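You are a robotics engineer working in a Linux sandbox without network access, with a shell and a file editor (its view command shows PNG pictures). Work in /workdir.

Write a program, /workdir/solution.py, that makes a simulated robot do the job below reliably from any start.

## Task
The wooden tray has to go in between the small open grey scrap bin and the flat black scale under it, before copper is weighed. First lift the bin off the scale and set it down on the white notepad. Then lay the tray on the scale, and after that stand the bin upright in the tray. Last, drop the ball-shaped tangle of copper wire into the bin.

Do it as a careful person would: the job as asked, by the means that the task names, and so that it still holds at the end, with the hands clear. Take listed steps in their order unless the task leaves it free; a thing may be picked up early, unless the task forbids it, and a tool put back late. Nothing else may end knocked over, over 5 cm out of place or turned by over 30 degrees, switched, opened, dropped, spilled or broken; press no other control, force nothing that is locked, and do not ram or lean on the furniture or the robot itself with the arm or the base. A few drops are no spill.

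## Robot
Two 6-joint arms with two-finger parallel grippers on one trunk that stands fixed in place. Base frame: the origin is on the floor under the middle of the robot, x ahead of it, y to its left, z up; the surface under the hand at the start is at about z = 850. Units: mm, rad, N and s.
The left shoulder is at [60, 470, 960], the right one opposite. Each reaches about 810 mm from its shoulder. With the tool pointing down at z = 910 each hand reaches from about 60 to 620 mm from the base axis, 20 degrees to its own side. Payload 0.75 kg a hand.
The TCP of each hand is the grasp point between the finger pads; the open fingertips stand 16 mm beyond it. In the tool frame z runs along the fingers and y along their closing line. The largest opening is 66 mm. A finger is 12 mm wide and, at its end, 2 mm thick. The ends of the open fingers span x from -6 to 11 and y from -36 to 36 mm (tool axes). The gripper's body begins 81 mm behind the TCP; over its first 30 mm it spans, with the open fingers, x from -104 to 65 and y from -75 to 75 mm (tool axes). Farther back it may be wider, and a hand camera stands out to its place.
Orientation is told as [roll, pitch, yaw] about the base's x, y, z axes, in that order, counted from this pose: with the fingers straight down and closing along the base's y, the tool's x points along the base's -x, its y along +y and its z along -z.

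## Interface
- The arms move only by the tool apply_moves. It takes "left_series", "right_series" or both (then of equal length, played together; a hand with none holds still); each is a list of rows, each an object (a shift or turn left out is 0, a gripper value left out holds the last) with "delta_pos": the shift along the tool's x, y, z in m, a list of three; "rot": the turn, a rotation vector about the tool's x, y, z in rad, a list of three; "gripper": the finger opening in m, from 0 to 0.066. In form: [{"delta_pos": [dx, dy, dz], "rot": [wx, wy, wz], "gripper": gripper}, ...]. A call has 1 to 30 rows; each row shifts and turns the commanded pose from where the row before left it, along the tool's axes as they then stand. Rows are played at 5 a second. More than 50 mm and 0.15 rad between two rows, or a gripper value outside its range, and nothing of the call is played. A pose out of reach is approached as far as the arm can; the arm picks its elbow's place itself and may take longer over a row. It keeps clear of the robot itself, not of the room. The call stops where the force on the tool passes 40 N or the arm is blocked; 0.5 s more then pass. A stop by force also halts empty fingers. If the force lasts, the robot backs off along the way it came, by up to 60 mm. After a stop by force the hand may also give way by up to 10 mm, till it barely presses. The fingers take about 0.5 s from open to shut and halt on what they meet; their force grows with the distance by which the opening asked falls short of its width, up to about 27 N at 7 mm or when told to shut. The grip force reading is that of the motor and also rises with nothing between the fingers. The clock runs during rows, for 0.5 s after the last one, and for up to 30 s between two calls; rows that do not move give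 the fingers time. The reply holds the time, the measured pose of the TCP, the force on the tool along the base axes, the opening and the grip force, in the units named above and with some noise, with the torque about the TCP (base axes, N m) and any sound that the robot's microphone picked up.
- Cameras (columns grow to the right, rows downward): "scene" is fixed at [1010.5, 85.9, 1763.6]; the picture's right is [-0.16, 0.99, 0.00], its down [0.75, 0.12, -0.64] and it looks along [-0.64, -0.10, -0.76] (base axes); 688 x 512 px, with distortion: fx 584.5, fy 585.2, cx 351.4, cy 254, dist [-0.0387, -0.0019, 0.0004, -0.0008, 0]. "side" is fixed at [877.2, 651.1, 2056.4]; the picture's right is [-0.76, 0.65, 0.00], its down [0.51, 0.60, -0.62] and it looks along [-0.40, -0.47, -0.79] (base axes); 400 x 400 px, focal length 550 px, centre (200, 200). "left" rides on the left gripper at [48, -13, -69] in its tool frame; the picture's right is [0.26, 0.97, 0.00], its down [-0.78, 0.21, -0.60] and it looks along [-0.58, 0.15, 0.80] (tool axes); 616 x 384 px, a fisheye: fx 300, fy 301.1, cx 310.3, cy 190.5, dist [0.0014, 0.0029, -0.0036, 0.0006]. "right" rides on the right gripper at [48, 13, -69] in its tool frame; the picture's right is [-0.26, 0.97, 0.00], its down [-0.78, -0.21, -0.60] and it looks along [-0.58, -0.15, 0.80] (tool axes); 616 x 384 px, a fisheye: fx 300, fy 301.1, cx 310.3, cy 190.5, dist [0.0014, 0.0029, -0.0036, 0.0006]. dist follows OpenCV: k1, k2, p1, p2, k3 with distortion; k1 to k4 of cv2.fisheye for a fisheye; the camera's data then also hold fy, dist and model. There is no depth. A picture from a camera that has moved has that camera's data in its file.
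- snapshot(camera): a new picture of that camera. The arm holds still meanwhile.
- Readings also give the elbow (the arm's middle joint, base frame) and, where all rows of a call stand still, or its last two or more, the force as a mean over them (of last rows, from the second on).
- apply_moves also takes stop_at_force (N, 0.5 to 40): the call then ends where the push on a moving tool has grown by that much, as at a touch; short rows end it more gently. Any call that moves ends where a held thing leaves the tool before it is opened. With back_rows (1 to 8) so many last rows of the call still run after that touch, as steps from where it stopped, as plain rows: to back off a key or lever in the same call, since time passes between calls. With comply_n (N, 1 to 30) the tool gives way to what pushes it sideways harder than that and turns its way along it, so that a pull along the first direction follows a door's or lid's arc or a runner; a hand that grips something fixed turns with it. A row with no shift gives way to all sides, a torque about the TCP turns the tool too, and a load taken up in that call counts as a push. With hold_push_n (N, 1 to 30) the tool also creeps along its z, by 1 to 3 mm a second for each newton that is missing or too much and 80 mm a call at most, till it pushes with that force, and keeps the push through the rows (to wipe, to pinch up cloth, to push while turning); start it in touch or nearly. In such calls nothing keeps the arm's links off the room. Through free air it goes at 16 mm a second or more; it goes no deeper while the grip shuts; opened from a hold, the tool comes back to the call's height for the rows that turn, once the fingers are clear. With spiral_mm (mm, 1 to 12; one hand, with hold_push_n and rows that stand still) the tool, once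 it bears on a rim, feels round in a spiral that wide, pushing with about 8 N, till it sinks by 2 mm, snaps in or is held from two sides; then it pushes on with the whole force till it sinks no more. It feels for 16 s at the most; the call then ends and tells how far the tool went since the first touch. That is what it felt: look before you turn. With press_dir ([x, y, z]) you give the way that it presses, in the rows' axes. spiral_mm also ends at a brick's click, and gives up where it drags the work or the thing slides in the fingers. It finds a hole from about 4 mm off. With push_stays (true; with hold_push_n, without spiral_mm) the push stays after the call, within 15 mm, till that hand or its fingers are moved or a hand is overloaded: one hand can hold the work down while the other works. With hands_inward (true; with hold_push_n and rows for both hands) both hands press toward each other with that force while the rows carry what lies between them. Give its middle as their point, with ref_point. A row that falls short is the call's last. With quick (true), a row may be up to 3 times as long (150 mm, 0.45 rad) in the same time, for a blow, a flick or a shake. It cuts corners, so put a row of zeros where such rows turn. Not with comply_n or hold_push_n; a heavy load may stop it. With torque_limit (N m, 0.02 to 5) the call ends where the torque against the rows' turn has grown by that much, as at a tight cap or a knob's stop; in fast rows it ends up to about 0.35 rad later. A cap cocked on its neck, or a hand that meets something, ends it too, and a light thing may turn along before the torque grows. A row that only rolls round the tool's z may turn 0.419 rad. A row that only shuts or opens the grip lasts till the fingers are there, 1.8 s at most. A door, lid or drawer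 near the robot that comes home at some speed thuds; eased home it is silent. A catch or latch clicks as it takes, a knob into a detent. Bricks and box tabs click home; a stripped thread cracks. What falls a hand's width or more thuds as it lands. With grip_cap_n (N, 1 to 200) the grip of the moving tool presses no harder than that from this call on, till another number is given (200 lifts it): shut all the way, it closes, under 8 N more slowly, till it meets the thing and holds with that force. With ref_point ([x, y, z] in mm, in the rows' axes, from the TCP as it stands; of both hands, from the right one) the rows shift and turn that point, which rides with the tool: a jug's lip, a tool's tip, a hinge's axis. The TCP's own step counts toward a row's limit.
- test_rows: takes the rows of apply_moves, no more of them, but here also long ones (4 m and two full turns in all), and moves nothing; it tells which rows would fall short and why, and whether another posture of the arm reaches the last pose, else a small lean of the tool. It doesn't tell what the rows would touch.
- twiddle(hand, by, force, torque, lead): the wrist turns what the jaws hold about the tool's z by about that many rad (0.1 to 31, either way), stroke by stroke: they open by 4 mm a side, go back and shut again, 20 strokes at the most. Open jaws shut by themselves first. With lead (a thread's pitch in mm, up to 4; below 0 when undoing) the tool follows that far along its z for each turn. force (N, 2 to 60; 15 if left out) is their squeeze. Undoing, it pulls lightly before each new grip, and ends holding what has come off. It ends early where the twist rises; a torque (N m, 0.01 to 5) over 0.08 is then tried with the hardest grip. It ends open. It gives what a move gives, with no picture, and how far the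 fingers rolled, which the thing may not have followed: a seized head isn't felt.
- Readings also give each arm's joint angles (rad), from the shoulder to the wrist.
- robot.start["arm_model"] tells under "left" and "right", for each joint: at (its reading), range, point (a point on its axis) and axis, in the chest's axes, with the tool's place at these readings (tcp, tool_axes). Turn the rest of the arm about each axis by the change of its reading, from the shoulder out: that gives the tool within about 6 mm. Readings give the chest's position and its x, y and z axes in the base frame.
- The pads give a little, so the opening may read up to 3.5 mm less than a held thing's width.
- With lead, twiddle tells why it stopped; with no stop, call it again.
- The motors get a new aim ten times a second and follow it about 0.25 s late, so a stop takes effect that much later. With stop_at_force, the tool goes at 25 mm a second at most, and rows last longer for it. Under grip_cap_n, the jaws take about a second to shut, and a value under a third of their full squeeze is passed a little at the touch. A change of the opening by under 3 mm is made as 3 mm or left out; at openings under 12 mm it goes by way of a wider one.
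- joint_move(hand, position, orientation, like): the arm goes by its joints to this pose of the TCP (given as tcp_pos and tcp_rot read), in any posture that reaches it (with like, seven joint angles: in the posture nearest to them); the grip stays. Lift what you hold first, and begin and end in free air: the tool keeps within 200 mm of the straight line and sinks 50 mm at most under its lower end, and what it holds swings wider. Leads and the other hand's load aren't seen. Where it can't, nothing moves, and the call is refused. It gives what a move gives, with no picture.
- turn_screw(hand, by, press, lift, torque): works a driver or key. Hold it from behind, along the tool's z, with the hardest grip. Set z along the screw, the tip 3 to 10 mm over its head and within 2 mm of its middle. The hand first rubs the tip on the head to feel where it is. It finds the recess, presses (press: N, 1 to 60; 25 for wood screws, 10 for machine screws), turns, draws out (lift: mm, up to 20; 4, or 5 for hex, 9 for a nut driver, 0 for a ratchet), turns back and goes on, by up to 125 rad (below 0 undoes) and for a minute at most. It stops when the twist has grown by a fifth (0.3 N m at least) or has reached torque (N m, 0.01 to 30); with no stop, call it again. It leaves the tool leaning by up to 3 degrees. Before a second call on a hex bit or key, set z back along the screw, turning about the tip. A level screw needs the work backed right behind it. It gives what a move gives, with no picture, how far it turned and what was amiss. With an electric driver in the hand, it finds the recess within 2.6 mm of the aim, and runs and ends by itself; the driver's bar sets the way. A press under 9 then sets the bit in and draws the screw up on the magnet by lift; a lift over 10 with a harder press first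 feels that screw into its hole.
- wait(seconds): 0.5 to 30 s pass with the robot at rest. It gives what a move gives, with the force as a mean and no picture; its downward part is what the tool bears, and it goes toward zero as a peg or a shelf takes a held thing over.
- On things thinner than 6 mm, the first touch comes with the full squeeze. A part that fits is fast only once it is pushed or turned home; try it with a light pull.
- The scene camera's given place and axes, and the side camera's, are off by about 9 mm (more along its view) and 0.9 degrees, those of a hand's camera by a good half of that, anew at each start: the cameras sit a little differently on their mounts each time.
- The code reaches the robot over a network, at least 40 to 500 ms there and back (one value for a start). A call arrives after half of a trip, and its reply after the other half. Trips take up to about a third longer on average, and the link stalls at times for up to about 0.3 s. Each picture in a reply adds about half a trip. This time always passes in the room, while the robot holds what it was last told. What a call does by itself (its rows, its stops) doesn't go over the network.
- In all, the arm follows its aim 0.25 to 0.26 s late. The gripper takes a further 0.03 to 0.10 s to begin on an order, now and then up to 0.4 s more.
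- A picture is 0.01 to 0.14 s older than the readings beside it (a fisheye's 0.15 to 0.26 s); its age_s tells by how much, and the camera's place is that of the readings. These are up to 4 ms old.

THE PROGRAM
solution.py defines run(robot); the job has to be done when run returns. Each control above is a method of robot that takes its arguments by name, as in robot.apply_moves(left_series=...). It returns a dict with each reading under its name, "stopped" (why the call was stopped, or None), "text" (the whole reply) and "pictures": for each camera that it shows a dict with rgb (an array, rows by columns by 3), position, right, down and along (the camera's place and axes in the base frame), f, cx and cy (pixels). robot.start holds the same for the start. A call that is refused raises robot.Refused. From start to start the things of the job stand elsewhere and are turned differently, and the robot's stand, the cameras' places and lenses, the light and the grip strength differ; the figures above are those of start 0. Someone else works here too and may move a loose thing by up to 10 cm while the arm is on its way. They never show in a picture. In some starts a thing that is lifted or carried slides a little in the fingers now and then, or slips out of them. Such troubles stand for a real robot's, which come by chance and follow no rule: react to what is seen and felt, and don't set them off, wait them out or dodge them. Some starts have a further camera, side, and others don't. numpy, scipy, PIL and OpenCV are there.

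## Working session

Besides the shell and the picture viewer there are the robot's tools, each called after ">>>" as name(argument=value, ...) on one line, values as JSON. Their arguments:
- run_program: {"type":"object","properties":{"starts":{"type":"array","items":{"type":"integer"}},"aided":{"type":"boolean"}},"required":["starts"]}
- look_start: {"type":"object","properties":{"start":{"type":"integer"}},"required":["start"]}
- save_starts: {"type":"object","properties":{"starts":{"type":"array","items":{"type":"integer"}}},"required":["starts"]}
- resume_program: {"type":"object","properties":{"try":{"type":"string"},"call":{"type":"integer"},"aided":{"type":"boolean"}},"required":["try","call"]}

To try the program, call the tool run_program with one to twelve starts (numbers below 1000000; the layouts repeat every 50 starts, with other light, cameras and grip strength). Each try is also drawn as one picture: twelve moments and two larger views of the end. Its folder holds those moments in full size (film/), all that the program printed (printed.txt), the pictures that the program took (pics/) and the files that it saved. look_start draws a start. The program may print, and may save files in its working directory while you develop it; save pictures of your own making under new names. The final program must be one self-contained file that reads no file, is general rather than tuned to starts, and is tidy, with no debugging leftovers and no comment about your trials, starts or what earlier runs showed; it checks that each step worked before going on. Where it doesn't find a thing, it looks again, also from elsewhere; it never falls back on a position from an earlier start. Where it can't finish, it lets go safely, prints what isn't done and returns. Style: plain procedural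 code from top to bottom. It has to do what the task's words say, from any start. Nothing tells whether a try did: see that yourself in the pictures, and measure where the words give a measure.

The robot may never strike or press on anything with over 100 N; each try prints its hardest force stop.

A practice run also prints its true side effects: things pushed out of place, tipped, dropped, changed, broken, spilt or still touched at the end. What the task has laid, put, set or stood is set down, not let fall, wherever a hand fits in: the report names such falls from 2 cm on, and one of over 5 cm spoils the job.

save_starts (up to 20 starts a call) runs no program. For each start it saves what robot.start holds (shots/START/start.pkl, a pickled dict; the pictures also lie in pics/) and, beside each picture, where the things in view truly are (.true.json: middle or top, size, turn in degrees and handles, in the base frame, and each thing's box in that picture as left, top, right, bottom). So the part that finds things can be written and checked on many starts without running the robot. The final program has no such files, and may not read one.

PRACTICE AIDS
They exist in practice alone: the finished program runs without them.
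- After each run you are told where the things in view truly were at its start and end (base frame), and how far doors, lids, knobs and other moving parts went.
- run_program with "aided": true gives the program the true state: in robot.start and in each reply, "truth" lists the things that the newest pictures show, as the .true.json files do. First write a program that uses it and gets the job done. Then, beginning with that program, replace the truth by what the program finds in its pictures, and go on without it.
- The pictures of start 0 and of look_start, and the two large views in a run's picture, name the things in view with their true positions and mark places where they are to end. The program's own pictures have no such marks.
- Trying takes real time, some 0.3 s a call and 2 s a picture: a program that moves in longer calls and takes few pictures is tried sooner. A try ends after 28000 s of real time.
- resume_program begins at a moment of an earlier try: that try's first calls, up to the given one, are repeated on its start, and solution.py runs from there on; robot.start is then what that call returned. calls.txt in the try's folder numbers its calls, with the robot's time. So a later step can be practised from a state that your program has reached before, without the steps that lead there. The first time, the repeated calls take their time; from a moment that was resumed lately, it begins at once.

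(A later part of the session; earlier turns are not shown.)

>>> run_program(starts=[0,33,16,37], aided=true)

```text
start 0: the program ran to its end; ended at 474 s after 461 calls; force stops 0; side effects: none; picture: runs/016_start0/film.png
truly, at the start (base frame, mm): parts bin middle [460.0, -10.0, 931.0], turned 90.0 degrees; notepad middle [363.0, -294.0, 854.0], turned -146.0 degrees; wooden tray middle [391.0, 268.0, 865.0], turned -91.0 degrees; kitchen scale pan top [458.0, -10.0, 868.0], turned -90.0 degrees; wooden tray top [391.0, 268.0, 858.0], turned -91.0 degrees; tangled copper wad middle [648.0, 110.0, 886.0], turned -1.0 degrees; parts bin top [460.0, -10.0, 873.0], turned 90.0 degrees; kitchen scale middle [440.0, -10.0, 859.0], turned -90.0 degrees
truly, at the end (base frame, mm): parts bin middle [470.0, -13.0, 938.0], turned -179.0 degrees; notepad middle [363.0, -294.0, 854.0], turned -146.0 degrees; wooden tray middle [469.0, -11.0, 883.0], turned -90.0 degrees; kitchen scale pan top [458.0, -10.0, 868.0], turned -90.0 degrees; wooden tray top [469.0, -11.0, 876.0], turned -90.0 degrees; tangled copper wad middle [449.0, -4.0, 910.0], turned 61.0 degrees; parts bin top [470.0, -13.0, 880.0], turned -179.0 degrees; kitchen scale tare button middle [354.0, -65.0, 869.0], slid to -0.0 (shut 0.0, open 2.0); varnish tin lid middle [600.0, -260.0, 857.0], turned 90.0 degrees; copper wire hank middle [621.0, 290.0, 858.0], turned 42.0 degrees; kitchen scale middle [440.0, -10.0, 859.0], turned -90.0 degrees
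truly, parts that move: kitchen scale tare button slides from 0 (shut) to 2 (open) mm: -0 at the start, -0 to -0 on the way, -0 at the end; small red pliers handle turns from 0 (shut) to 32 (open) degrees: 0 at the start, 0 to 0 on the way, 0 at the end
Trouble: the left arm stopped in row 3 (left hand): the held thing left the tool; the commanded pose is now the measured one
The job is done.

start 33: the program ran to its end; ended at 345 s after 326 calls; force stops 0; side effects: none; picture: runs/016_start33/film.png
truly, at the start (base frame, mm): parts bin middle [460.0, -10.0, 931.0], turned 90.0 degrees; notepad middle [412.0, -315.0, 854.0], turned 14.0 degrees; wooden tray middle [390.0, 256.0, 865.0], turned -89.0 degrees; kitchen scale pan top [458.0, -10.0, 868.0], turned -90.0 degrees; wooden tray top [390.0, 256.0, 858.0], turned -89.0 degrees; tangled copper wad middle [619.0, 131.0, 886.0], turned -111.0 degrees; parts bin top [460.0, -10.0, 873.0], turned 90.0 degrees; kitchen scale middle [440.0, -10.0, 859.0], turned -90.0 degrees; steel rule middle [624.0, -514.0, 851.0], turned 122.0 degrees
truly, at the end (base frame, mm): parts bin middle [464.0, -8.0, 938.0], turned 180.0 degrees; notepad middle [412.0, -315.0, 854.0], turned 14.0 degrees; wooden tray middle [471.0, -10.0, 883.0], turned -89.0 degrees; tangled copper wad middle [459.0, -5.0, 910.0], turned 14.0 degrees; kitchen scale tare button middle [354.0, -65.0, 869.0], slid to -0.0 (shut 0.0, open 2.0); copper wire hank middle [622.0, 290.0, 858.0], turned 42.0 degrees; varnish tin lid middle [600.0, -260.0, 857.0], turned 90.0 degrees; kitchen scale middle [440.0, -10.0, 859.0], turned -90.0 degrees; green scrap carton middle [674.0, 354.0, 915.0], turned 51.0 degrees
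truly, parts that move: kitchen scale tare button slides from 0 (shut) to 2 (open) mm: -0 at the start, -0 to -0 on the way, -0 at the end; small red pliers handle turns from 0 (shut) to 32 (open) degrees: 0 at the start, 0 to 0 on the way, 0 at the end
Trouble: the bin does not come to rest at its goal
The job is done.

start 16: the program ran to its end; ended at 326 s after 292 calls; force stops 0; side effects: none; picture: runs/016_start16/film.png
truly, at the start (base frame, mm): parts bin middle [510.0, 40.0, 931.0], turned 90.0 degrees; notepad middle [406.0, -212.0, 854.0], turned 85.0 degrees; wooden tray middle [430.0, 331.0, 865.0], turned 109.0 degrees; kitchen scale pan top [508.0, 40.0, 868.0], turned -90.0 degrees; wooden tray top [430.0, 331.0, 858.0], turned 109.0 degrees; tangled copper wad middle [697.0, 158.0, 886.0], turned 174.0 degrees; parts bin top [510.0, 40.0, 873.0], turned 90.0 degrees; kitchen scale middle [490.0, 40.0, 859.0], turned -90.0 degrees
truly, at the end (base frame, mm): parts bin middle [515.0, 38.0, 938.0], turned -179.0 degrees; notepad middle [406.0, -212.0, 854.0], turned 85.0 degrees; wooden tray middle [516.0, 40.0, 883.0], turned 91.0 degrees; tangled copper wad middle [494.0, 55.0, 910.0], turned -104.0 degrees; kitchen scale tare button middle [404.0, -15.0, 869.0], slid to -0.0 (shut 0.0, open 2.0); kitchen scale middle [490.0, 40.0, 859.0], turned -90.0 degrees
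truly, parts that move: kitchen scale tare button slides from 0 (shut) to 2 (open) mm: -0 at the start, -0 to -0 on the way, -0 at the end; small red pliers handle turns from 0 (shut) to 32 (open) degrees: 0 at the start, 0 to 0 on the way, 0 at the end
The job is done.

start 37: the program ran to its end; ended at 555 s after 445 calls; force stops 21, the hardest at 40 N; side effects: none; picture: runs/016_start37/film.png
truly, at the start (base frame, mm): parts bin middle [510.0, -60.0, 931.0], turned 90.0 degrees; notepad middle [434.0, -301.0, 854.0], turned -7.0 degrees; wooden tray middle [449.0, 236.0, 865.0], turned -85.0 degrees; kitchen scale pan top [508.0, -60.0, 868.0], turned -90.0 degrees; wooden tray top [449.0, 236.0, 858.0], turned -85.0 degrees; tangled copper wad middle [653.0, 86.0, 886.0], turned 174.0 degrees; parts bin top [510.0, -60.0, 873.0], turned 90.0 degrees; kettle base plug middle [321.0, 800.0, 990.0], turned 90.0 degrees; kitchen scale middle [490.0, -60.0, 859.0], turned -90.0 degrees; copper wire hank middle [520.0, 680.0, 855.0], turned 69.0 degrees
truly, at the end (base frame, mm): parts bin middle [431.0, -311.0, 920.0], turned 90.0 degrees; notepad middle [434.0, -301.0, 854.0], turned -7.0 degrees; wooden tray middle [520.0, -56.0, 883.0], turned -90.0 degrees; kitchen scale pan top [508.0, -60.0, 868.0], turned -90.0 degrees; wooden tray top [520.0, -56.0, 876.0], turned -90.0 degrees; tangled copper wad middle [685.0, 108.0, 886.0], turned -147.0 degrees; parts bin top [431.0, -311.0, 862.0], turned 90.0 degrees; copper wire hank middle [656.0, 250.0, 858.0], turned 37.0 degrees; copper wire hank middle [712.0, 289.0, 858.0], turned 46.0 degrees; green scrap carton middle [715.0, 309.0, 915.0], turned 45.0 degrees;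 small red pliers middle [830.0, 247.0, 855.0], turned -124.0 degrees; small red pliers handle middle [847.0, 244.0, 855.0], turned to 0.0 degrees (shut 0.0, open 32.0); spliced lead middle [650.0, -120.0, 853.0], turned 102.0 degrees; blue wire offcut middle [913.0, 170.0, 855.0], turned -34.0 degrees; copper wire hank middle [746.0, 349.0, 858.0], turned 54.0 degrees; kitchen scale middle [490.0, -60.0, 859.0], turned -90.0 degrees
truly, parts that move: kitchen scale tare button slides from 0 (shut) to 2 (open) mm: -0 at the start, -0 to -0 on the way, -0 at the end; small red pliers handle turns from 0 (shut) to 32 (open) degrees: 0 at the start, 0 to 0 on the way, 0 at the end
orce on the tool passed its limit at 40 N (the readings are from after the stop); the commanded pose is now the measured one
Trouble: the left arm stopped in row 2 (left hand): the force on the tool passed its limit at 40 N (the readings are from after the stop); the commanded pose is now the measured one
Trouble: the left arm stopped in row 2 (left hand): the force on the tool passed its limit at 40 N (the readings are from after the stop); the commanded pose is now the measured one
Trouble: the left arm stopped in row 2 (left hand): the force on the tool passed its limit at 40 N (the readings are from after the stop); the commanded pose is now the measured one
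Trouble: the left arm stopped in row 1 (left hand): the force on the tool passed its limit at 40 N (the readings are from after the stop); the commanded pose is now the measured one
Trouble: the left arm stopped in row 2 (left hand): the force on the tool passed its limit at 40 N (the readings are from after the stop); the commanded pose is now the measured one
Trouble: the left arm stopped in row 2 (left hand): the force on the tool passed its limit at 40 N (the readings are from after the stop); the commanded pose is now the measured one
Trouble: the left arm stopped in row 2 (left hand): the force on the tool passed its limit at 40 N (the readings are from after the stop); the commanded pose is now the measured one
Trouble: the left arm stopped in row 2 (left hand): the force on the tool passed its limit at 40 N (the readings are from after the stop); the commanded pose is now the measured one
Trouble: the left arm stopped in row 2 (left hand): the force on the tool passed its limit at 40 N (the readings are from after the stop); the commanded pose is now the measured one
Trouble: the left arm stopped in row 2 (left hand): the force on the tool passed its limit at 40 N (the readings are from after the stop); the commanded pose is now the measured one
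Trouble: the left arm stopped in row 2 (left hand): the force on the tool passed its limit at 40 N (the readings are from after the stop); the commanded pose is now the measured one
Trouble: the left arm stopped in row 2 (left hand): the force on the tool passed its limit at 40 N (the readings are from after the stop); the commanded pose is now the measured one
Trouble: the left arm stopped in row 2 (left hand): the force on the tool passed its limit at 40 N (the readings are from after the stop); the commanded pose is now the measured one
Not done
```

```bash
cd /workdir; ls; ls dev; ls runs | tail -30; wc -l dev/see.py dev/act.py dev/job.py
```

```text
dev
pics
runs
shots
solution.py
start0
__pycache__
a.jpg
act.py
b.jpg
cal.pkl
cams.pkl
carton.py
col.py
common.py
dbg.py
dims.py
dims2.py
fing.py
fing2.py
hand.pkl
hand.py
job.py
lay.py
m0.jpg
m1.jpg
m2.jpg
m3.jpg
mot.py
mounts.pkl
mounts2.pkl
see.py
show.py
stub.py
sumlog.py
t1.py
t2.py
t3.py
t4.py
t5.py
t6.py
t7.py
t8.py
t9.py
tst.py
v1.py
vis0.py
wadx.py
wplan.py
003_start0
004_start0
005_start0
006_start1
006_start16
006_start18
006_start2
006_start3
006_start4
006_start5
006_start8
007_start0
008_start0
009_start0
010_start0
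010_start16
010_start3
010_start33
011_start3
012_start3
013_start3
014_start0
015_start16
016_start0
016_start16
016_start33
016_start37
  383 dev/see.py
  226 dev/act.py
  410 dev/job.py
 1019 total
```

```bash
cd /workdir; cat dev/see.py
```

```text
from itertools import product

import cv2
import numpy as np
from numpy.linalg import inv, norm
from scipy.ndimage import gaussian_filter1d
from scipy.spatial.transform import Rotation

# Lengths are in mm and angles in rad. A pose is a 4 x 4 matrix in the base frame.
TABLE = 850.0
DEG = np.pi / 180
UP = np.array([0.0, 0.0, 1.0])
HANDS = ("left", "right")


# ---------------------------------------------------------------- geometry

def turn(vector):
    return Rotation.from_rotvec(vector).as_matrix()


def angles(matrix):
    return Rotation.from_matrix(matrix[:3, :3]).as_rotvec()


def pose(matrix, place):
    result = np.eye(4)
    result[:3, :3], result[:3, 3] = matrix[:3, :3], place
    return result


def level(place, yaw):
    return pose(turn(yaw * UP), place)


def shifted(frame, by):
    return pose(frame, frame[:3, 3] + by)


def twisted(frame, twist, pivot):
    """The frame turned about the pivot by twist[3:] and shifted by twist[:3]."""
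    spin = turn(twist[3:])
    return pose(spin @ frame[:3, :3], spin @ (frame[:3, 3] - pivot) + pivot + twist[:3])


def placed(frame, points):
    return np.asarray(points, float) @ frame[:3, :3].T + frame[:3, 3]


def yaw_of(frame):
    return np.arctan2(frame[1, 0], frame[0, 0])


def tilt_of(frame):
    return np.arccos(min(frame[2, 2], 1.0))


def wrap(angle, period=2 * np.pi):
    return (angle + period / 2) % period - period / 2


# ---------------------------------------------------------------- shapes
# Each thing's frame lies in the middle of its underside, with x along its length.

def corners(half_x, half_y, z):
    return np.array([[half_x, half_y, z], [-half_x, half_y, z], [-half_x, -half_y, z], [half_x, -half_y, z]], float)


def sides(ring, trim=4):
    return [(ring[i], ring[(i + 1) % 4], trim) for i in range(4)]


def walls(upper, lower):
    return [(upper[i], upper[(i + 1) % 4], lower[(i + 1) % 4], lower[i]) for i in range(4)]


def patch(half_x, half_y, z):
    return [[x, y, z] for x in np.linspace(-half_x, half_x, 5) for y in np.linspace(-half_y, half_y, 4)]


def shape(edges, faces=(), spots=(), step=12):
    """Points along the edges with their directions, the faces as triangles, and spots of plain colour."""
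    points, ways = [], []
    for start, end, trim in edges:
        length = norm(np.subtract(end, start))
        way = np.subtract(end, start) / length
        count = max(1, round((length - 2 * trim) / step))
        for along in trim + (np.arange(count) + 0.5) * (length - 2 * trim) / count:
            points.append(start + along * way)
            ways.append(way)
    quads = np.array(faces, float).reshape(-1, 4, 3)
    return {"points": np.array(points), "ways": np.array(ways), "spots": np.array(spots, float),
            "faces": np.concatenate([quads[:, [0, 1, 2]], quads[:, [0, 2, 3]]])}


def bin_shape(a=117.1, b=72.0, a0=113.8, b0=71.2, hf=70, po=62.9, l0=36.4, l1=61, lw=52.8, lx=118.2, fx=114, z0=1.6):
    rim, foot = corners(a, b, 125), corners(a0, b0, z0)
    lip = np.array([[fx, -po, hf], [fx, po, hf]])
    posts = np.array([[a, -po, 125], [a, po, 125]])
    label = np.array([[lx, -lw, l0], [lx, lw, l0], [lx, lw, l1], [lx, -lw, l1]])
    edges = sides(rim, 8)[:3] + sides(foot, 8) + sides(label, 2) + [(rim[i], foot[i], 6) for i in range(4)]
    edges += [(lip[0], lip[1], 4), (lip[0], posts[0], 4), (lip[1], posts[1], 4)]
    faces = walls(rim, foot)[:3] + [foot, (foot[3], foot[0], lip[1], lip[0]),
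                                    (foot[3], lip[0], posts[0], rim[3]), (foot[0], lip[1], posts[1], rim[0])]
    return shape(edges, faces, patch(90, 62, 5) + patch(90, 62, 110))


def tray_shape(a=130, b=100, w=10.2, fl=8.4):
    rim, foot, inner, floor = corners(a, b, 30), corners(a, b, 0), corners(a - w, b - w, 30), corners(a - w, b - w, fl)
    return shape(sides(rim) + sides(foot) + sides(inner) + sides(floor),
                 walls(rim, foot) + walls(rim, inner) + walls(inner, floor) + [floor], patch(120, 90, 20))


def pad_shape(a=105.4, b=74.7, h=6.8, s=83.9):
    top = corners(a, b, h)
    return shape(sides(top) + [([s, -b, h], [s, b, h], 4)], [top], np.add(patch(85, 66, h), [-11, 0, 0]))


def scale_shape(a=109.3, b=84, h=12):
    top = corners(a, b, h)
    return shape(sides(top, 20), [top], patch(100, 78, h))


def finger_shape():
    edges = []
    for side in (1, -1):
        outer, tip, front, back, root = np.array([[15.9, 49.3, -20], [8.5, 33.9, 15.9], [8.5, 32.8, 15.9],
                                                  [-1.3, 32.7, 15.9], [-23, 38.7, -45]]) * [1, side, 1]
        edges += [(outer, tip, 2), (front, back, 2), (back, root, 4)]
    return shape(edges, step=3)


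SHAPES = {"bin": bin_shape(), "tray": tray_shape(), "pad": pad_shape(), "scale": scale_shape(),
          "wad": shape([], [], patch(32, 18, 36)), "fingers": finger_shape()}
SIZES = {"bin": (119, 75, 125), "tray": (130, 100, 30), "pad": (106, 75, 8), "wad": (49, 31, 72)}  # half, half, height
WAD = np.array([49.6, 30.3, 36.7])  # half sizes of the rounded lump
POWER = [1.56, 36.2]
# Mean and spread of brightness, red over green and green over blue (logarithms, less the table's).
COLOURS = {"bin": ((-0.18, -0.06, -0.09), (0.25, 0.03, 0.035)), "tray": ((-0.25, 0.16, 0.2), (0.35, 0.045, 0.06)),
           "pad": ((0.52, -0.06, -0.08), (0.16, 0.07, 0.08)), "scale": ((-1.0, -0.04, -0.08), (0.35, 0.05, 0.06)),
           "wad": ((-0.6, 0.57, 0.39), (0.5, 0.2, 0.17))}


def box(name, margin=0):
    half_x, half_y, height = np.add(SIZES[name], margin)
    return np.vstack([corners(half_x, half_y, 0), corners(half_x, half_y, height)])


def wad_extreme(normals):
    """The points of the wad's skin (about its middle) that have these outward normals."""
    q = POWER[0]
    scaled = normals * WAD
    return WAD * np.sign(scaled) * (np.abs(scaled) / norm(scaled, q, axis=-1, keepdims=True)) ** (q - 1)


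def wad_outline(eye):
    """Points and directions of the wad's outline as seen from the eye, in the wad's frame."""
    eye = eye - POWER[1] * UP
    toward = eye / norm(eye)
    first = np.cross(toward, [0.36, 0.48, 0.8])
    first /= norm(first)
    around = np.linspace(0, 2 * np.pi, 48, endpoint=False)[:, None]
    outward = np.cos(around) * first + np.sin(around) * np.cross(toward, first)
    normals = outward
    for _ in range(4):
        sine = np.minimum((wad_extreme(normals) * normals).sum(1, keepdims=True) / norm(eye), 0.95)
        normals = outward * np.sqrt(1 - sine ** 2) + toward * sine
    return wad_extreme(normals) + POWER[1] * UP, np.cross(toward, outward)


# ---------------------------------------------------------------- pictures

def project(view, camera, points):
    """Pixels of points in a picture taken from the given camera pose."""
    x, y, z = np.moveaxis((points - camera[:3, 3]) @ camera[:3, :3], -1, 0)
    k = view.get("dist", np.zeros(5))
    if view.get("model") == "fisheye":
        radius = np.hypot(x, y) + 1e-9
        angle = np.arctan2(radius, z)
        gain = angle * np.polyval([k[3], k[2], k[1], k[0], 1], angle ** 2) / radius
        u, v = x * gain, y * gain
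    else:
        x, y = x / z, y / z
        square = x * x + y * y
        gain = 1 + square * (k[0] + square * (k[1] + square * k[4])) + 2 * k[2] * y + 2 * k[3] * x
        u, v = x * gain + k[3] * square, y * gain + k[2] * square
    return np.stack([view["f"] * u + view["cx"], view.get("fy", view["f"]) * v + view["cy"]], -1)


def sample(image, pixels):
    flat = pixels.reshape(len(pixels), -1, 2).astype(np.float32)
    values = cv2.remap(image, flat, None, cv2.INTER_LINEAR, borderMode=cv2.BORDER_REPLICATE)
    return values.reshape(pixels.shape[:-1] + image.shape[2:])


def inside(view, pixels, margin=4):
    return ((pixels > margin) & (pixels < np.array(view["rgb"].shape[1::-1]) - 1 - margin)).all(-1)


def make_view(name, picture, balls):
    """A picture with its camera's told pose, the balls that stand for the robot in it and its edge layers."""
    axes = Rotation.from_matrix(np.column_stack([picture["right"], picture["down"], picture["along"]]))
    log = np.log(picture["rgb"].astype(np.float32) + 20)
    redness = log[..., 0] - log[..., 1]
    copper = cv2.morphologyEx(np.clip(redness, 0.15, 0.45), cv2.MORPH_CLOSE, np.ones((5, 5)))
    return dict(picture, name=name, told=pose(axes.as_matrix(), picture["position"]), balls=balls,
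                log=log, copper=np.dstack([copper] * 3))


def hidden(eye, points, faces, balls):
    """Which points have a triangle or a ball (x, y, z, radius) between them and the eye."""
    rays = points - eye
    length = norm(rays, axis=1, keepdims=True)
    rays = rays / length
    one, two, back = faces[:, 1] - faces[:, 0], faces[:, 2] - faces[:, 0], eye - faces[:, 0]
    normals = np.cross(one, two)
    slant = -rays @ normals.T + 1e-9
    depth = (back * normals).sum(1) / slant
    u, v = -rays @ np.cross(back, two).T / slant, -rays @ np.cross(one, back).T / slant
    behind_face = (u >= 0) & (v >= 0) & (u + v <= 1) & (depth > 0) & (depth < length - 2)
    depth = rays @ (balls[:, :3] - eye).T
    behind_ball = (norm(balls[:, :3] - eye, axis=1) ** 2 - depth ** 2 < balls[:, 3] ** 2) & (depth > 0) & (depth < length)
    return behind_face.any(1) | behind_ball.any(1)


def outline(view, poses, name):
    """The points of a thing's edges that the view shows, and the edges' directions there."""
    camera, frame = poses[view["name"]], poses[name]
    points, ways = SHAPES[name]["points"], SHAPES[name]["ways"]
    balls = view["balls"]
    if name == "wad":
        points, ways = wad_outline(placed(inv(frame), camera[:3, 3]))
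    elif "wad" in poses:
        balls = np.vstack([balls, np.append(placed(poses["wad"], POWER[1] * UP), 42)])
    points, ways = placed(frame, points), ways @ frame[:3, :3].T
    faces = np.concatenate([placed(poses[other], SHAPES[other]["faces"]) for other in poses if other in SHAPES])
    shown = inside(view, project(view, camera, points)) & ((points - camera[:3, 3]) @ camera[:3, 2] > 5)
    shown &= ~hidden(camera[:3, 3], points, faces, balls)
    return points[shown], ways[shown]


def measure(view, camera, layer, points, ways, reach):
    """Look across each edge for steps in the picture.

    Returns how a shift of each point moves it across its edge, and the offsets and strengths of the
    best steps. The unit is a pixel, or more where a pixel is finer than the shapes are known.
    """
    pixels = project(view, camera, points)
    slopes = np.stack([project(view, camera, points + axis) - pixels for axis in np.eye(3)], 1)
    along = np.einsum("ni,nij->nj", ways, slopes)
    size = norm(along, axis=1, keepdims=True)
    along = along / size
    across = along[:, ::-1] * [-1, 1]
    slopes = np.einsum("nij,nj->ni", slopes, across)
    unit = np.hypot(1, 0.5 * norm(slopes, axis=1, keepdims=True))
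    offsets = np.arange(-reach - 1, reach + 1.1, 0.5)
    comb = (pixels[:, None, None] + offsets[:, None, None] * (across * unit)[:, None, None]
            + np.linspace(-1, 1, 5)[:, None] * (along * np.clip(5 * size, 1, 5))[:, None, None])
    rise = norm(gaussian_filter1d(sample(view[layer], comb).mean(2), 1.0, axis=1, order=1), axis=2)
    before, here, after = rise[:, :-2], rise[:, 1:-1], rise[:, 2:]
    places = offsets[1:-1] + 0.25 * (before - after) / np.minimum(before - 2 * here + after, -1e-6)
    strength = np.where((here > before) & (here >= after), here ** 2 / (here ** 2 + 0.025 ** 2), 0)
    best = np.argsort(-here * (strength > 0), axis=1)[:, :3 + reach // 4]
    return slopes / unit, np.take_along_axis(places, best, 1), np.take_along_axis(strength, best, 1)


def fit(views, poses, names, free, reach=12, tries=60):
    """Adjust poses till the named things' edges lie on steps in the pictures.

    free gives a pivot and the six spreads (shift, turn) for each thing or camera that may move.
    Returns the new poses and, for each named thing, how well each of its visible points matches (0 to 1).
    """
    poses, first = dict(poses), dict(poses)
    spread = np.concatenate([np.maximum(spreads, 1e-6) for _, spreads in free.values()])
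    state, chance = np.zeros(len(spread)), np.random.default_rng(0)
    searches = [(reach, tries, np.geomspace(reach / 3, end, 8)) for end in (2, 1)]
    for reach, tries, widths in searches + [(6, 1, (2, 1.5, 1)), (4, 1, (1, 1, 0.8))]:
        rows, places, strengths, owners = [], [], [], []
        for view in views:
            for name in names:
                points, ways = outline(view, poses, name)
                if len(points) < 4:
                    continue
                slopes, place, strength = measure(view, poses[view["name"]], "copper" if name == "wad" else "log",
                                                  points, ways, reach)
                rows.append(np.hstack([np.hstack([slopes, np.cross(points - pivot, slopes)])
                                       * ((key == name) - (key == view["name"])) for key, (pivot, _) in free.items()]))
                places.append(place)
                strengths.append(strength)
                owners += [name] * len(points)
        if not rows:
            return first, dict.fromkeys(names, np.zeros(0))
        rows, strengths = np.vstack(rows) * spread, np.vstack(strengths)
        places = np.vstack(places) + (rows @ state)[:, None]
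        products = (rows[:, :, None] * rows[:, None, :]).reshape(len(rows), -1)
        guesses = state + chance.normal(size=(tries, len(state))) * np.linspace(0, 1.3, tries)[:, None]
        for width in widths:
            pull = strengths * np.exp(-0.5 * ((places - (guesses @ rows.T)[..., None]) / width) ** 2)
            match, target = pull.max(2), places[np.arange(len(rows)), pull.argmax(2)]
            normal = (match @ products).reshape(tries, len(state), -1) + np.eye(len(state)) * width ** 2
            guesses = np.linalg.solve(normal, ((match * target) @ rows)[..., None])[..., 0]
        best = np.argmax(match.sum(1) - 1.5 * (guesses ** 2).sum(1))
        state = guesses[best]
        for (key, (pivot, _)), twist in zip(free.items(), (state * spread).reshape(-1, 6)):
            poses[key] = twisted(first[key], twist, pivot)
    owners = np.array(owners)
    return poses, {name: match[best][owners == name] for name in names}


def spreads(xy, z, tilt, yaw):
    return np.array([xy, xy, z, tilt * DEG, tilt * DEG, yaw * DEG])


def tones(view, camera):
    """Brightness, red over green and green over blue of each pixel, with the table as the grey card."""
    values = np.log(cv2.GaussianBlur(view["rgb"].astype(np.float32), (0, 0), 1) + 20)
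    values = values @ np.float32([[1 / 3, 1, 0], [1 / 3, -1, 1], [1 / 3, 0, -1]])
    pixels = project(view, camera, np.mgrid[330:720:10, -550:500:10, TABLE:TABLE + 1].reshape(3, -1).T)
    return values - np.median(sample(values, pixels[inside(view, pixels)]), axis=0)


def likeness(view, camera, name):
    """How much each pixel has the thing's colour, from 0 to 1."""
    mean, spread = np.float32(COLOURS[name])
    return np.exp(-0.5 * (((tones(view, camera) - mean) / spread) ** 2).sum(2))


def clutter_map(view, poses):
    """How many pixels each pixel lies from anything coloured that is no thing of the job."""
    camera = poses[view["name"]]
    coloured = np.uint8(norm(tones(view, camera)[..., 1:], axis=2) > 0.13)
    for name in {"tray", "pad", "wad"} & set(poses):
        rim = cv2.convexHull(np.int32(project(view, camera, placed(poses[name], box(name, 6)))))
        cv2.fillConvexPoly(coloured, rim, 0)
    coloured = cv2.morphologyEx(coloured, cv2.MORPH_OPEN, np.ones((5, 5)))
    return cv2.distanceTransform(1 - coloured, cv2.DIST_L2, 3) - cv2.distanceTransform(coloured, cv2.DIST_L2, 3)


def candidates(view, camera, name, height, near, radius):
    """The likeliest upright poses of a thing at this height, by its colour and the run of its edges."""
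    colour = likeness(view, camera, name)
    smooth = cv2.GaussianBlur(view["copper" if name == "wad" else "log"], (0, 0), 1.2)
    dy, dx = np.gradient(smooth, axis=(0, 1))
    runs = np.dstack([(dx * dx - dy * dy).sum(2), 2 * (dx * dy).sum(2)]) / ((dx * dx + dy * dy).sum(2) + 0.002)[..., None]
    runs = 2 * cv2.GaussianBlur(runs, (0, 0), 2)
    grid = np.mgrid[-radius:radius:8, -radius:radius:8, height:height + 1].reshape(3, -1).T + [near[0], near[1], 0]
    grid = grid[(grid[:, 0] > 220) & (grid[:, 0] < 850)]
    spots = project(view, camera, grid[:, None] + SHAPES[name]["spots"] * [0.5, 0.5, 1])
    share = (sample(colour, spots) * inside(view, spots)).mean(1)
    grid = grid[np.argsort(-share)[:min(1200, 1 + (share > 0.12).sum())]]
    bare, found = dict(view, balls=np.zeros((0, 4))), []
    for yaw in np.arange(0, 360 if name in ("bin", "pad") else 180, 7.5) * DEG:
        frame = level(grid[0], yaw)
        points, ways = (part[::2] for part in outline(bare, {view["name"]: camera, name: frame}, name))
        if not len(points):
            continue
        dx, dy = (project(view, camera, points + ways) - project(view, camera, points)).T
        wanted = np.stack([dy * dy - dx * dx, -2 * dx * dy], 1) / (dx * dx + dy * dy)[:, None]
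        moves = (grid - grid[0])[:, None]
        score = (sample(runs, project(view, camera, points + moves)) * wanted).sum(2).mean(1)
        score += sample(colour, project(view, camera, placed(frame, SHAPES[name]["spots"]) + moves)).mean(1)
        found.append((score.max(), level(grid[score.argmax()], yaw)))
    return [frame for _, frame in sorted(found, key=lambda entry: -entry[0])[:4]]


def evidence(match):
    """How much more the edges match than they would by chance."""
    return (match - 0.42).sum()


def find(views, poses, name, height, slack=0):
    """Search for a thing that stands at this height, give or take slack. Returns its pose, or None."""
    known = name in poses
    options = [pose(poses[name], [*poses[name][:2, 3], height])] if known else []
    for view in views:
        options += candidates(view, poses[view["name"]], name, height, *((poses[name][:3, 3], 200) if known else ((480, 0), 640)))
    best, most = None, 5
    for frame in options:
        free = {name: (frame[:3, 3], spreads(8, slack, slack / 3, 4))}
        fitted, match = fit(views, dict(poses, **{name: frame}), [name], free, 12 + slack // 2, 20 + 10 * slack)
        if evidence(match[name]) > most:
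            best, most = fitted[name], evidence(match[name]) + 1
    return best
```

```bash
cd /workdir; cat dev/act.py
```

```text
from see import *


class Trouble(Exception):
    """A step did not work; the text says what was noticed."""


# ---------------------------------------------------------------- arms
# The job is a dict: the robot and its last reply, and for each hand
# how the hand lies off its readings (error) and how its camera sits (mount); then the poses of the
# things and fixed cameras, and the hand's pose in the frame of each thing that is held (grips).

DOWN = np.diag([-1.0, 1.0, -1.0])


def reading(job, hand):
    return pose(Rotation.from_euler("xyz", job["reply"][hand + "_tcp_rot"]).as_matrix() @ DOWN, job["reply"][hand + "_tcp_pos"])


def corrected(job, hand, told):
    error = job["error"][hand]
    return pose(error[:3, :3] @ told[:3, :3], told[:3, 3] + error[:3, 3])


def as_told(job, hand, true):
    error = job["error"][hand]
    return pose(error[:3, :3].T @ true[:3, :3], true[:3, 3] - error[:3, 3])


def hand_pose(job, hand):
    return corrected(job, hand, reading(job, hand))


def tool(place, yaw=0.0, lean=0.0, aside=0.0):
    """Fingers down, facing the way of yaw and leaning so that the tips reach that way and, by aside, to its left."""
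    return pose(turn(yaw * UP) @ turn([aside, 0, 0]) @ turn([0, -lean, 0]) @ DOWN, place)


def apart(one, other):
    """Distance and angle between two poses."""
    return norm(one[:3, 3] - other[:3, 3]), norm(angles(one[:3, :3].T @ other[:3, :3]))


def nearer_end(frame, other):
    """The frame, or the frame turned end for end, whichever points more as the other does."""
    return frame if frame[:3, 0] @ other[:3, 0] > 0 else frame @ level([0, 0, 0], np.pi)


def between(start, end, share):
    spin = turn(share * angles(end[:3, :3] @ start[:3, :3].T))
    return pose(spin @ start[:3, :3], start[:3, 3] + share * (end[:3, 3] - start[:3, 3]))


def strain(job, hand, goal):
    """How much a pose asks of the arm's length or of its wrist: 0 in easy reach, about 100 at the limit."""
    goal = as_told(job, hand, goal)
    wrist = goal[:3, 3] - 200 * goal[:3, 2] - job["shoulder"][hand]
    length, out = norm(wrist), norm(wrist[:2])
    rise = np.arctan2(wrist[2], out) - np.arccos(np.clip((length ** 2 - 3636) / (600 * length), -1, 1))
    forearm = np.append(wrist[:2] / out * np.cos(rise), np.sin(rise))
    bend = np.arccos(forearm @ goal[:3, 2])
    twist = abs(wrap(np.arctan2(-goal[0, 1], goal[1, 1]) - np.arctan2(wrist[1], wrist[0])))
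    return max(0, 0.5 * (length - 530), 3 * (length - 572), 500 * (bend - 2.0), 150 * (twist - 2.1))


def send(job, hand, rows):
    job["reply"] = job["robot"].apply_moves(**{hand + "_series": rows})
    if job["reply"]["stopped"]:
        raise Trouble("the %s arm %s" % (hand, job["reply"]["stopped"]))


def step(job, hand, goal, speed=20):
    """One straight move that would end at the goal if the soft joints lagged just as they do now."""
    now, goal = reading(job, hand), as_told(job, hand, goal)
    distance, angle = apart(now, goal)
    count = int(min(30, 1 + max(distance, 250 * angle) // speed))
    way = [between(now, goal, i / count) for i in range(count + 1)]
    rows = [inv(before) @ after for before, after in zip(way, way[1:])]
    send(job, hand, [{"delta_pos": (row[:3, 3] / 1000).tolist(), "rot": angles(row).tolist()} for row in rows])


def move(job, hand, goal, within=5.0, stride=60, speed=15):
    """Go straight to the goal in strides, then make up for the lag till the hand is within so many mm."""
    start = hand_pose(job, hand)
    distance, angle = apart(start, goal)
    count = int(1 + max(distance, 180 * angle) // stride)
    for i in range(1, count):
        step(job, hand, between(start, goal, i / count), speed)
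    spare = 40 + distance / count
    for _ in range(8):
        distance, angle = apart(hand_pose(job, hand), goal)
        if max(distance, 130 * angle) < within or spare < 0:
            break
        step(job, hand, goal, speed)
        spare -= distance
    if apart(hand_pose(job, hand), goal)[0] > within + 25:
        raise Trouble("the %s hand does not get to its place" % hand)


def travel(job, hand, goal, height=TABLE + 125):
    """Go to the goal through free air, at this height or higher."""
    now = hand_pose(job, hand)
    if apart(now, goal)[0] > 40:
        for way in (now, goal):
            move(job, hand, pose(way, [*way[:2, 3], max(height, way[2, 3])]), 15, 120, 30)
    move(job, hand, goal, 8)


def park(job, hand):
    """Take the hand to where its camera overlooks its half of the table and it hides nothing."""
    travel(job, hand, tool([290, 310 if hand == "left" else -310, TABLE + 280], 0, 8 * DEG))


def lower(job, hand, goal, least=-14):
    """Sink along the line through the goal till something bears, or to least mm from it. Returns the height above it."""
    way = UP - goal[:3, 1] * goal[2, 1]
    height, lag = (hand_pose(job, hand) - goal)[:3, 3] @ way, 0
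    while height > least + 2 and lag < (7 if job["reply"][hand + "_force"][2] > 12 else 30):
        drop = np.clip(height - 6, 4, 12)
        step(job, hand, shifted(goal, (height - drop) * way), 4)
        before, height = height, (hand_pose(job, hand) - goal)[:3, 3] @ way
        lag = lag + drop - (before - height) if before - height < drop / 2 else 0
    if lag:
        step(job, hand, shifted(hand_pose(job, hand), min(lag, 8) * way), 8)
    return height


def fingers(job, hand, opening):
    """Open or shut the fingers. Returns the opening that they reach."""
    send(job, hand, [{"gripper": opening / 1000}, {}, {}, {}])
    return job["reply"][hand + "_grip_width"]


# ---------------------------------------------------------------- looking

HEIGHTS = {"bin": TABLE + 18, "tray": TABLE, "pad": TABLE, "wad": TABLE}


def finger_balls(job, hand):
    half = job["reply"][hand + "_grip_width"] / 2
    balls = np.array([[x, side * (half + y), z, radius] for side in (1, -1) for x, y, z, radius in
                      ((3, 3, 11, 8), (2, 6, 0, 11), (0, 11, -13, 15), (0, 16, -28, 19), (0, 22, -45, 24))])
    return np.column_stack([placed(hand_pose(job, hand), balls[:, :3]), balls[:, 3]])


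def arm_balls(job, hand):
    body = placed(hand_pose(job, hand), [[0, 0, -200], [0, 0, -150], [0, 45, -95], [0, -45, -95], [-65, 0, -105], [25, 0, -100]])
    elbow = job["reply"][hand + "_elbow"]
    middles = np.vstack([body, np.linspace(body[0], elbow, 7), np.linspace(elbow, job["shoulder"][hand], 7)])
    return np.vstack([finger_balls(job, hand), np.column_stack([middles, np.full(len(middles), 46)])])


def snap(job, *cameras):
    job["reply"] = job["robot"].wait(seconds=0.5)
    return [make_view(name, job["robot"].snapshot(camera=name)["pictures"][name],
                      finger_balls(job, name) if name in HANDS else np.vstack([arm_balls(job, hand) for hand in HANDS]))
            for name in cameras]


def calibrate_fixed(job):
    """Find the things, and from their known sizes and the level table how the fixed cameras really sit."""
    views = snap(job, *job["fixed"])
    poses = {view["name"]: view["told"] for view in views}
    names = list(HEIGHTS)
    for attempt in range(5):
        eye = poses["scene"][:3, 3]
        for name, height in HEIGHTS.items():
            frame = find(views[:1], poses, name, height, 3 if attempt else 10)
            if frame is not None:
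                poses[name] = level(eye + (frame[:3, 3] - eye) * (height - eye[2]) / (frame[2, 3] - eye[2]), yaw_of(frame))
        seen = [name for name in names if name in poses]
        free = {name: (poses[name][:3, 3], spreads(25, 0, 0, 2)) for name in seen}
        poses, match = fit(views[:1], poses, seen, dict(free, scene=(eye, spreads(7, 7, 0.6, 0.6))), 9, 1)
        if attempt and all(evidence(part) > 0.25 * len(part) for part in match.values()):
            break
    if len(seen) < 2:
        raise Trouble("the things of the job are not in sight")
    if len(views) > 1:
        poses, _ = fit(views[1:], poses, seen, {"side": (poses["side"][:3, 3], spreads(15, 10, 1, 1))}, 28, 200)
        free.update({name: (poses[name][:3, 3], spreads(7, 7, 0.6, 0.6)) for name in job["fixed"]})
        poses, _ = fit(views, poses, seen, free, 6, 1)
    job["poses"] = poses


def calibrate_mount(job, view):
    """Find how a hand's camera sits from the open fingers in its picture. Returns whether they were found."""
    hand = view["name"]
    told = job["told mount"][hand]
    poses, match = fit([dict(view, balls=np.zeros((0, 4)))], {hand: told, "fingers": np.eye(4)}, ["fingers"],
                       {hand: (told[:3, 3], spreads(5, 5, 0.35, 0.35))}, 40, 200)
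    job["mount"][hand] = poses[hand]
    return evidence(match["fingers"]) > 0.45 * len(SHAPES["fingers"]["points"])


def locate_hand(job, view, spread, reach=26):
    """Find how the hand lies off its readings from the things in its picture. Returns whether enough was seen."""
    hand, poses = view["name"], job["poses"]
    told = view["told"] @ inv(job["told mount"][hand])
    guess = corrected(job, hand, told)
    names = [name for name in poses if name in SHAPES]
    poses, match = fit([view], dict(poses, **{hand: guess @ job["mount"][hand]}), names, {hand: (guess[:3, 3], spread)}, reach, 200)
    if evidence(np.concatenate(list(match.values()))) < 6:
        return False
    true = poses[hand] @ inv(job["mount"][hand])
    job["error"][hand] = pose(true[:3, :3] @ told[:3, :3].T, true[:3, 3] - told[:3, 3])
    return True


def calibrate_hand(job, hand):
    fingers(job, hand, 66)
    for shift in ([0, 0, 0], [40, 0, -30], [-40, 0, -60]):
        move(job, hand, shifted(hand_pose(job, hand), shift))
        view, = snap(job, hand)
        if calibrate_mount(job, view) and locate_hand(job, view, spreads(10, 4, 2.5, 3), 44):
            return
    raise Trouble("the %s hand's camera does not show its fingers and the things" % hand)


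def update(job, views, name, slack=0):
    """Search for a thing in these views and note its pose. Returns whether it was seen."""
    poses = job["poses"]
    before = poses.get(name)
    frame = find(views, poses, name, HEIGHTS[name] if before is None else before[2, 3], slack)
    if frame is not None:
        poses[name] = frame if before is None else nearer_end(frame, before)
    return frame is not None
```

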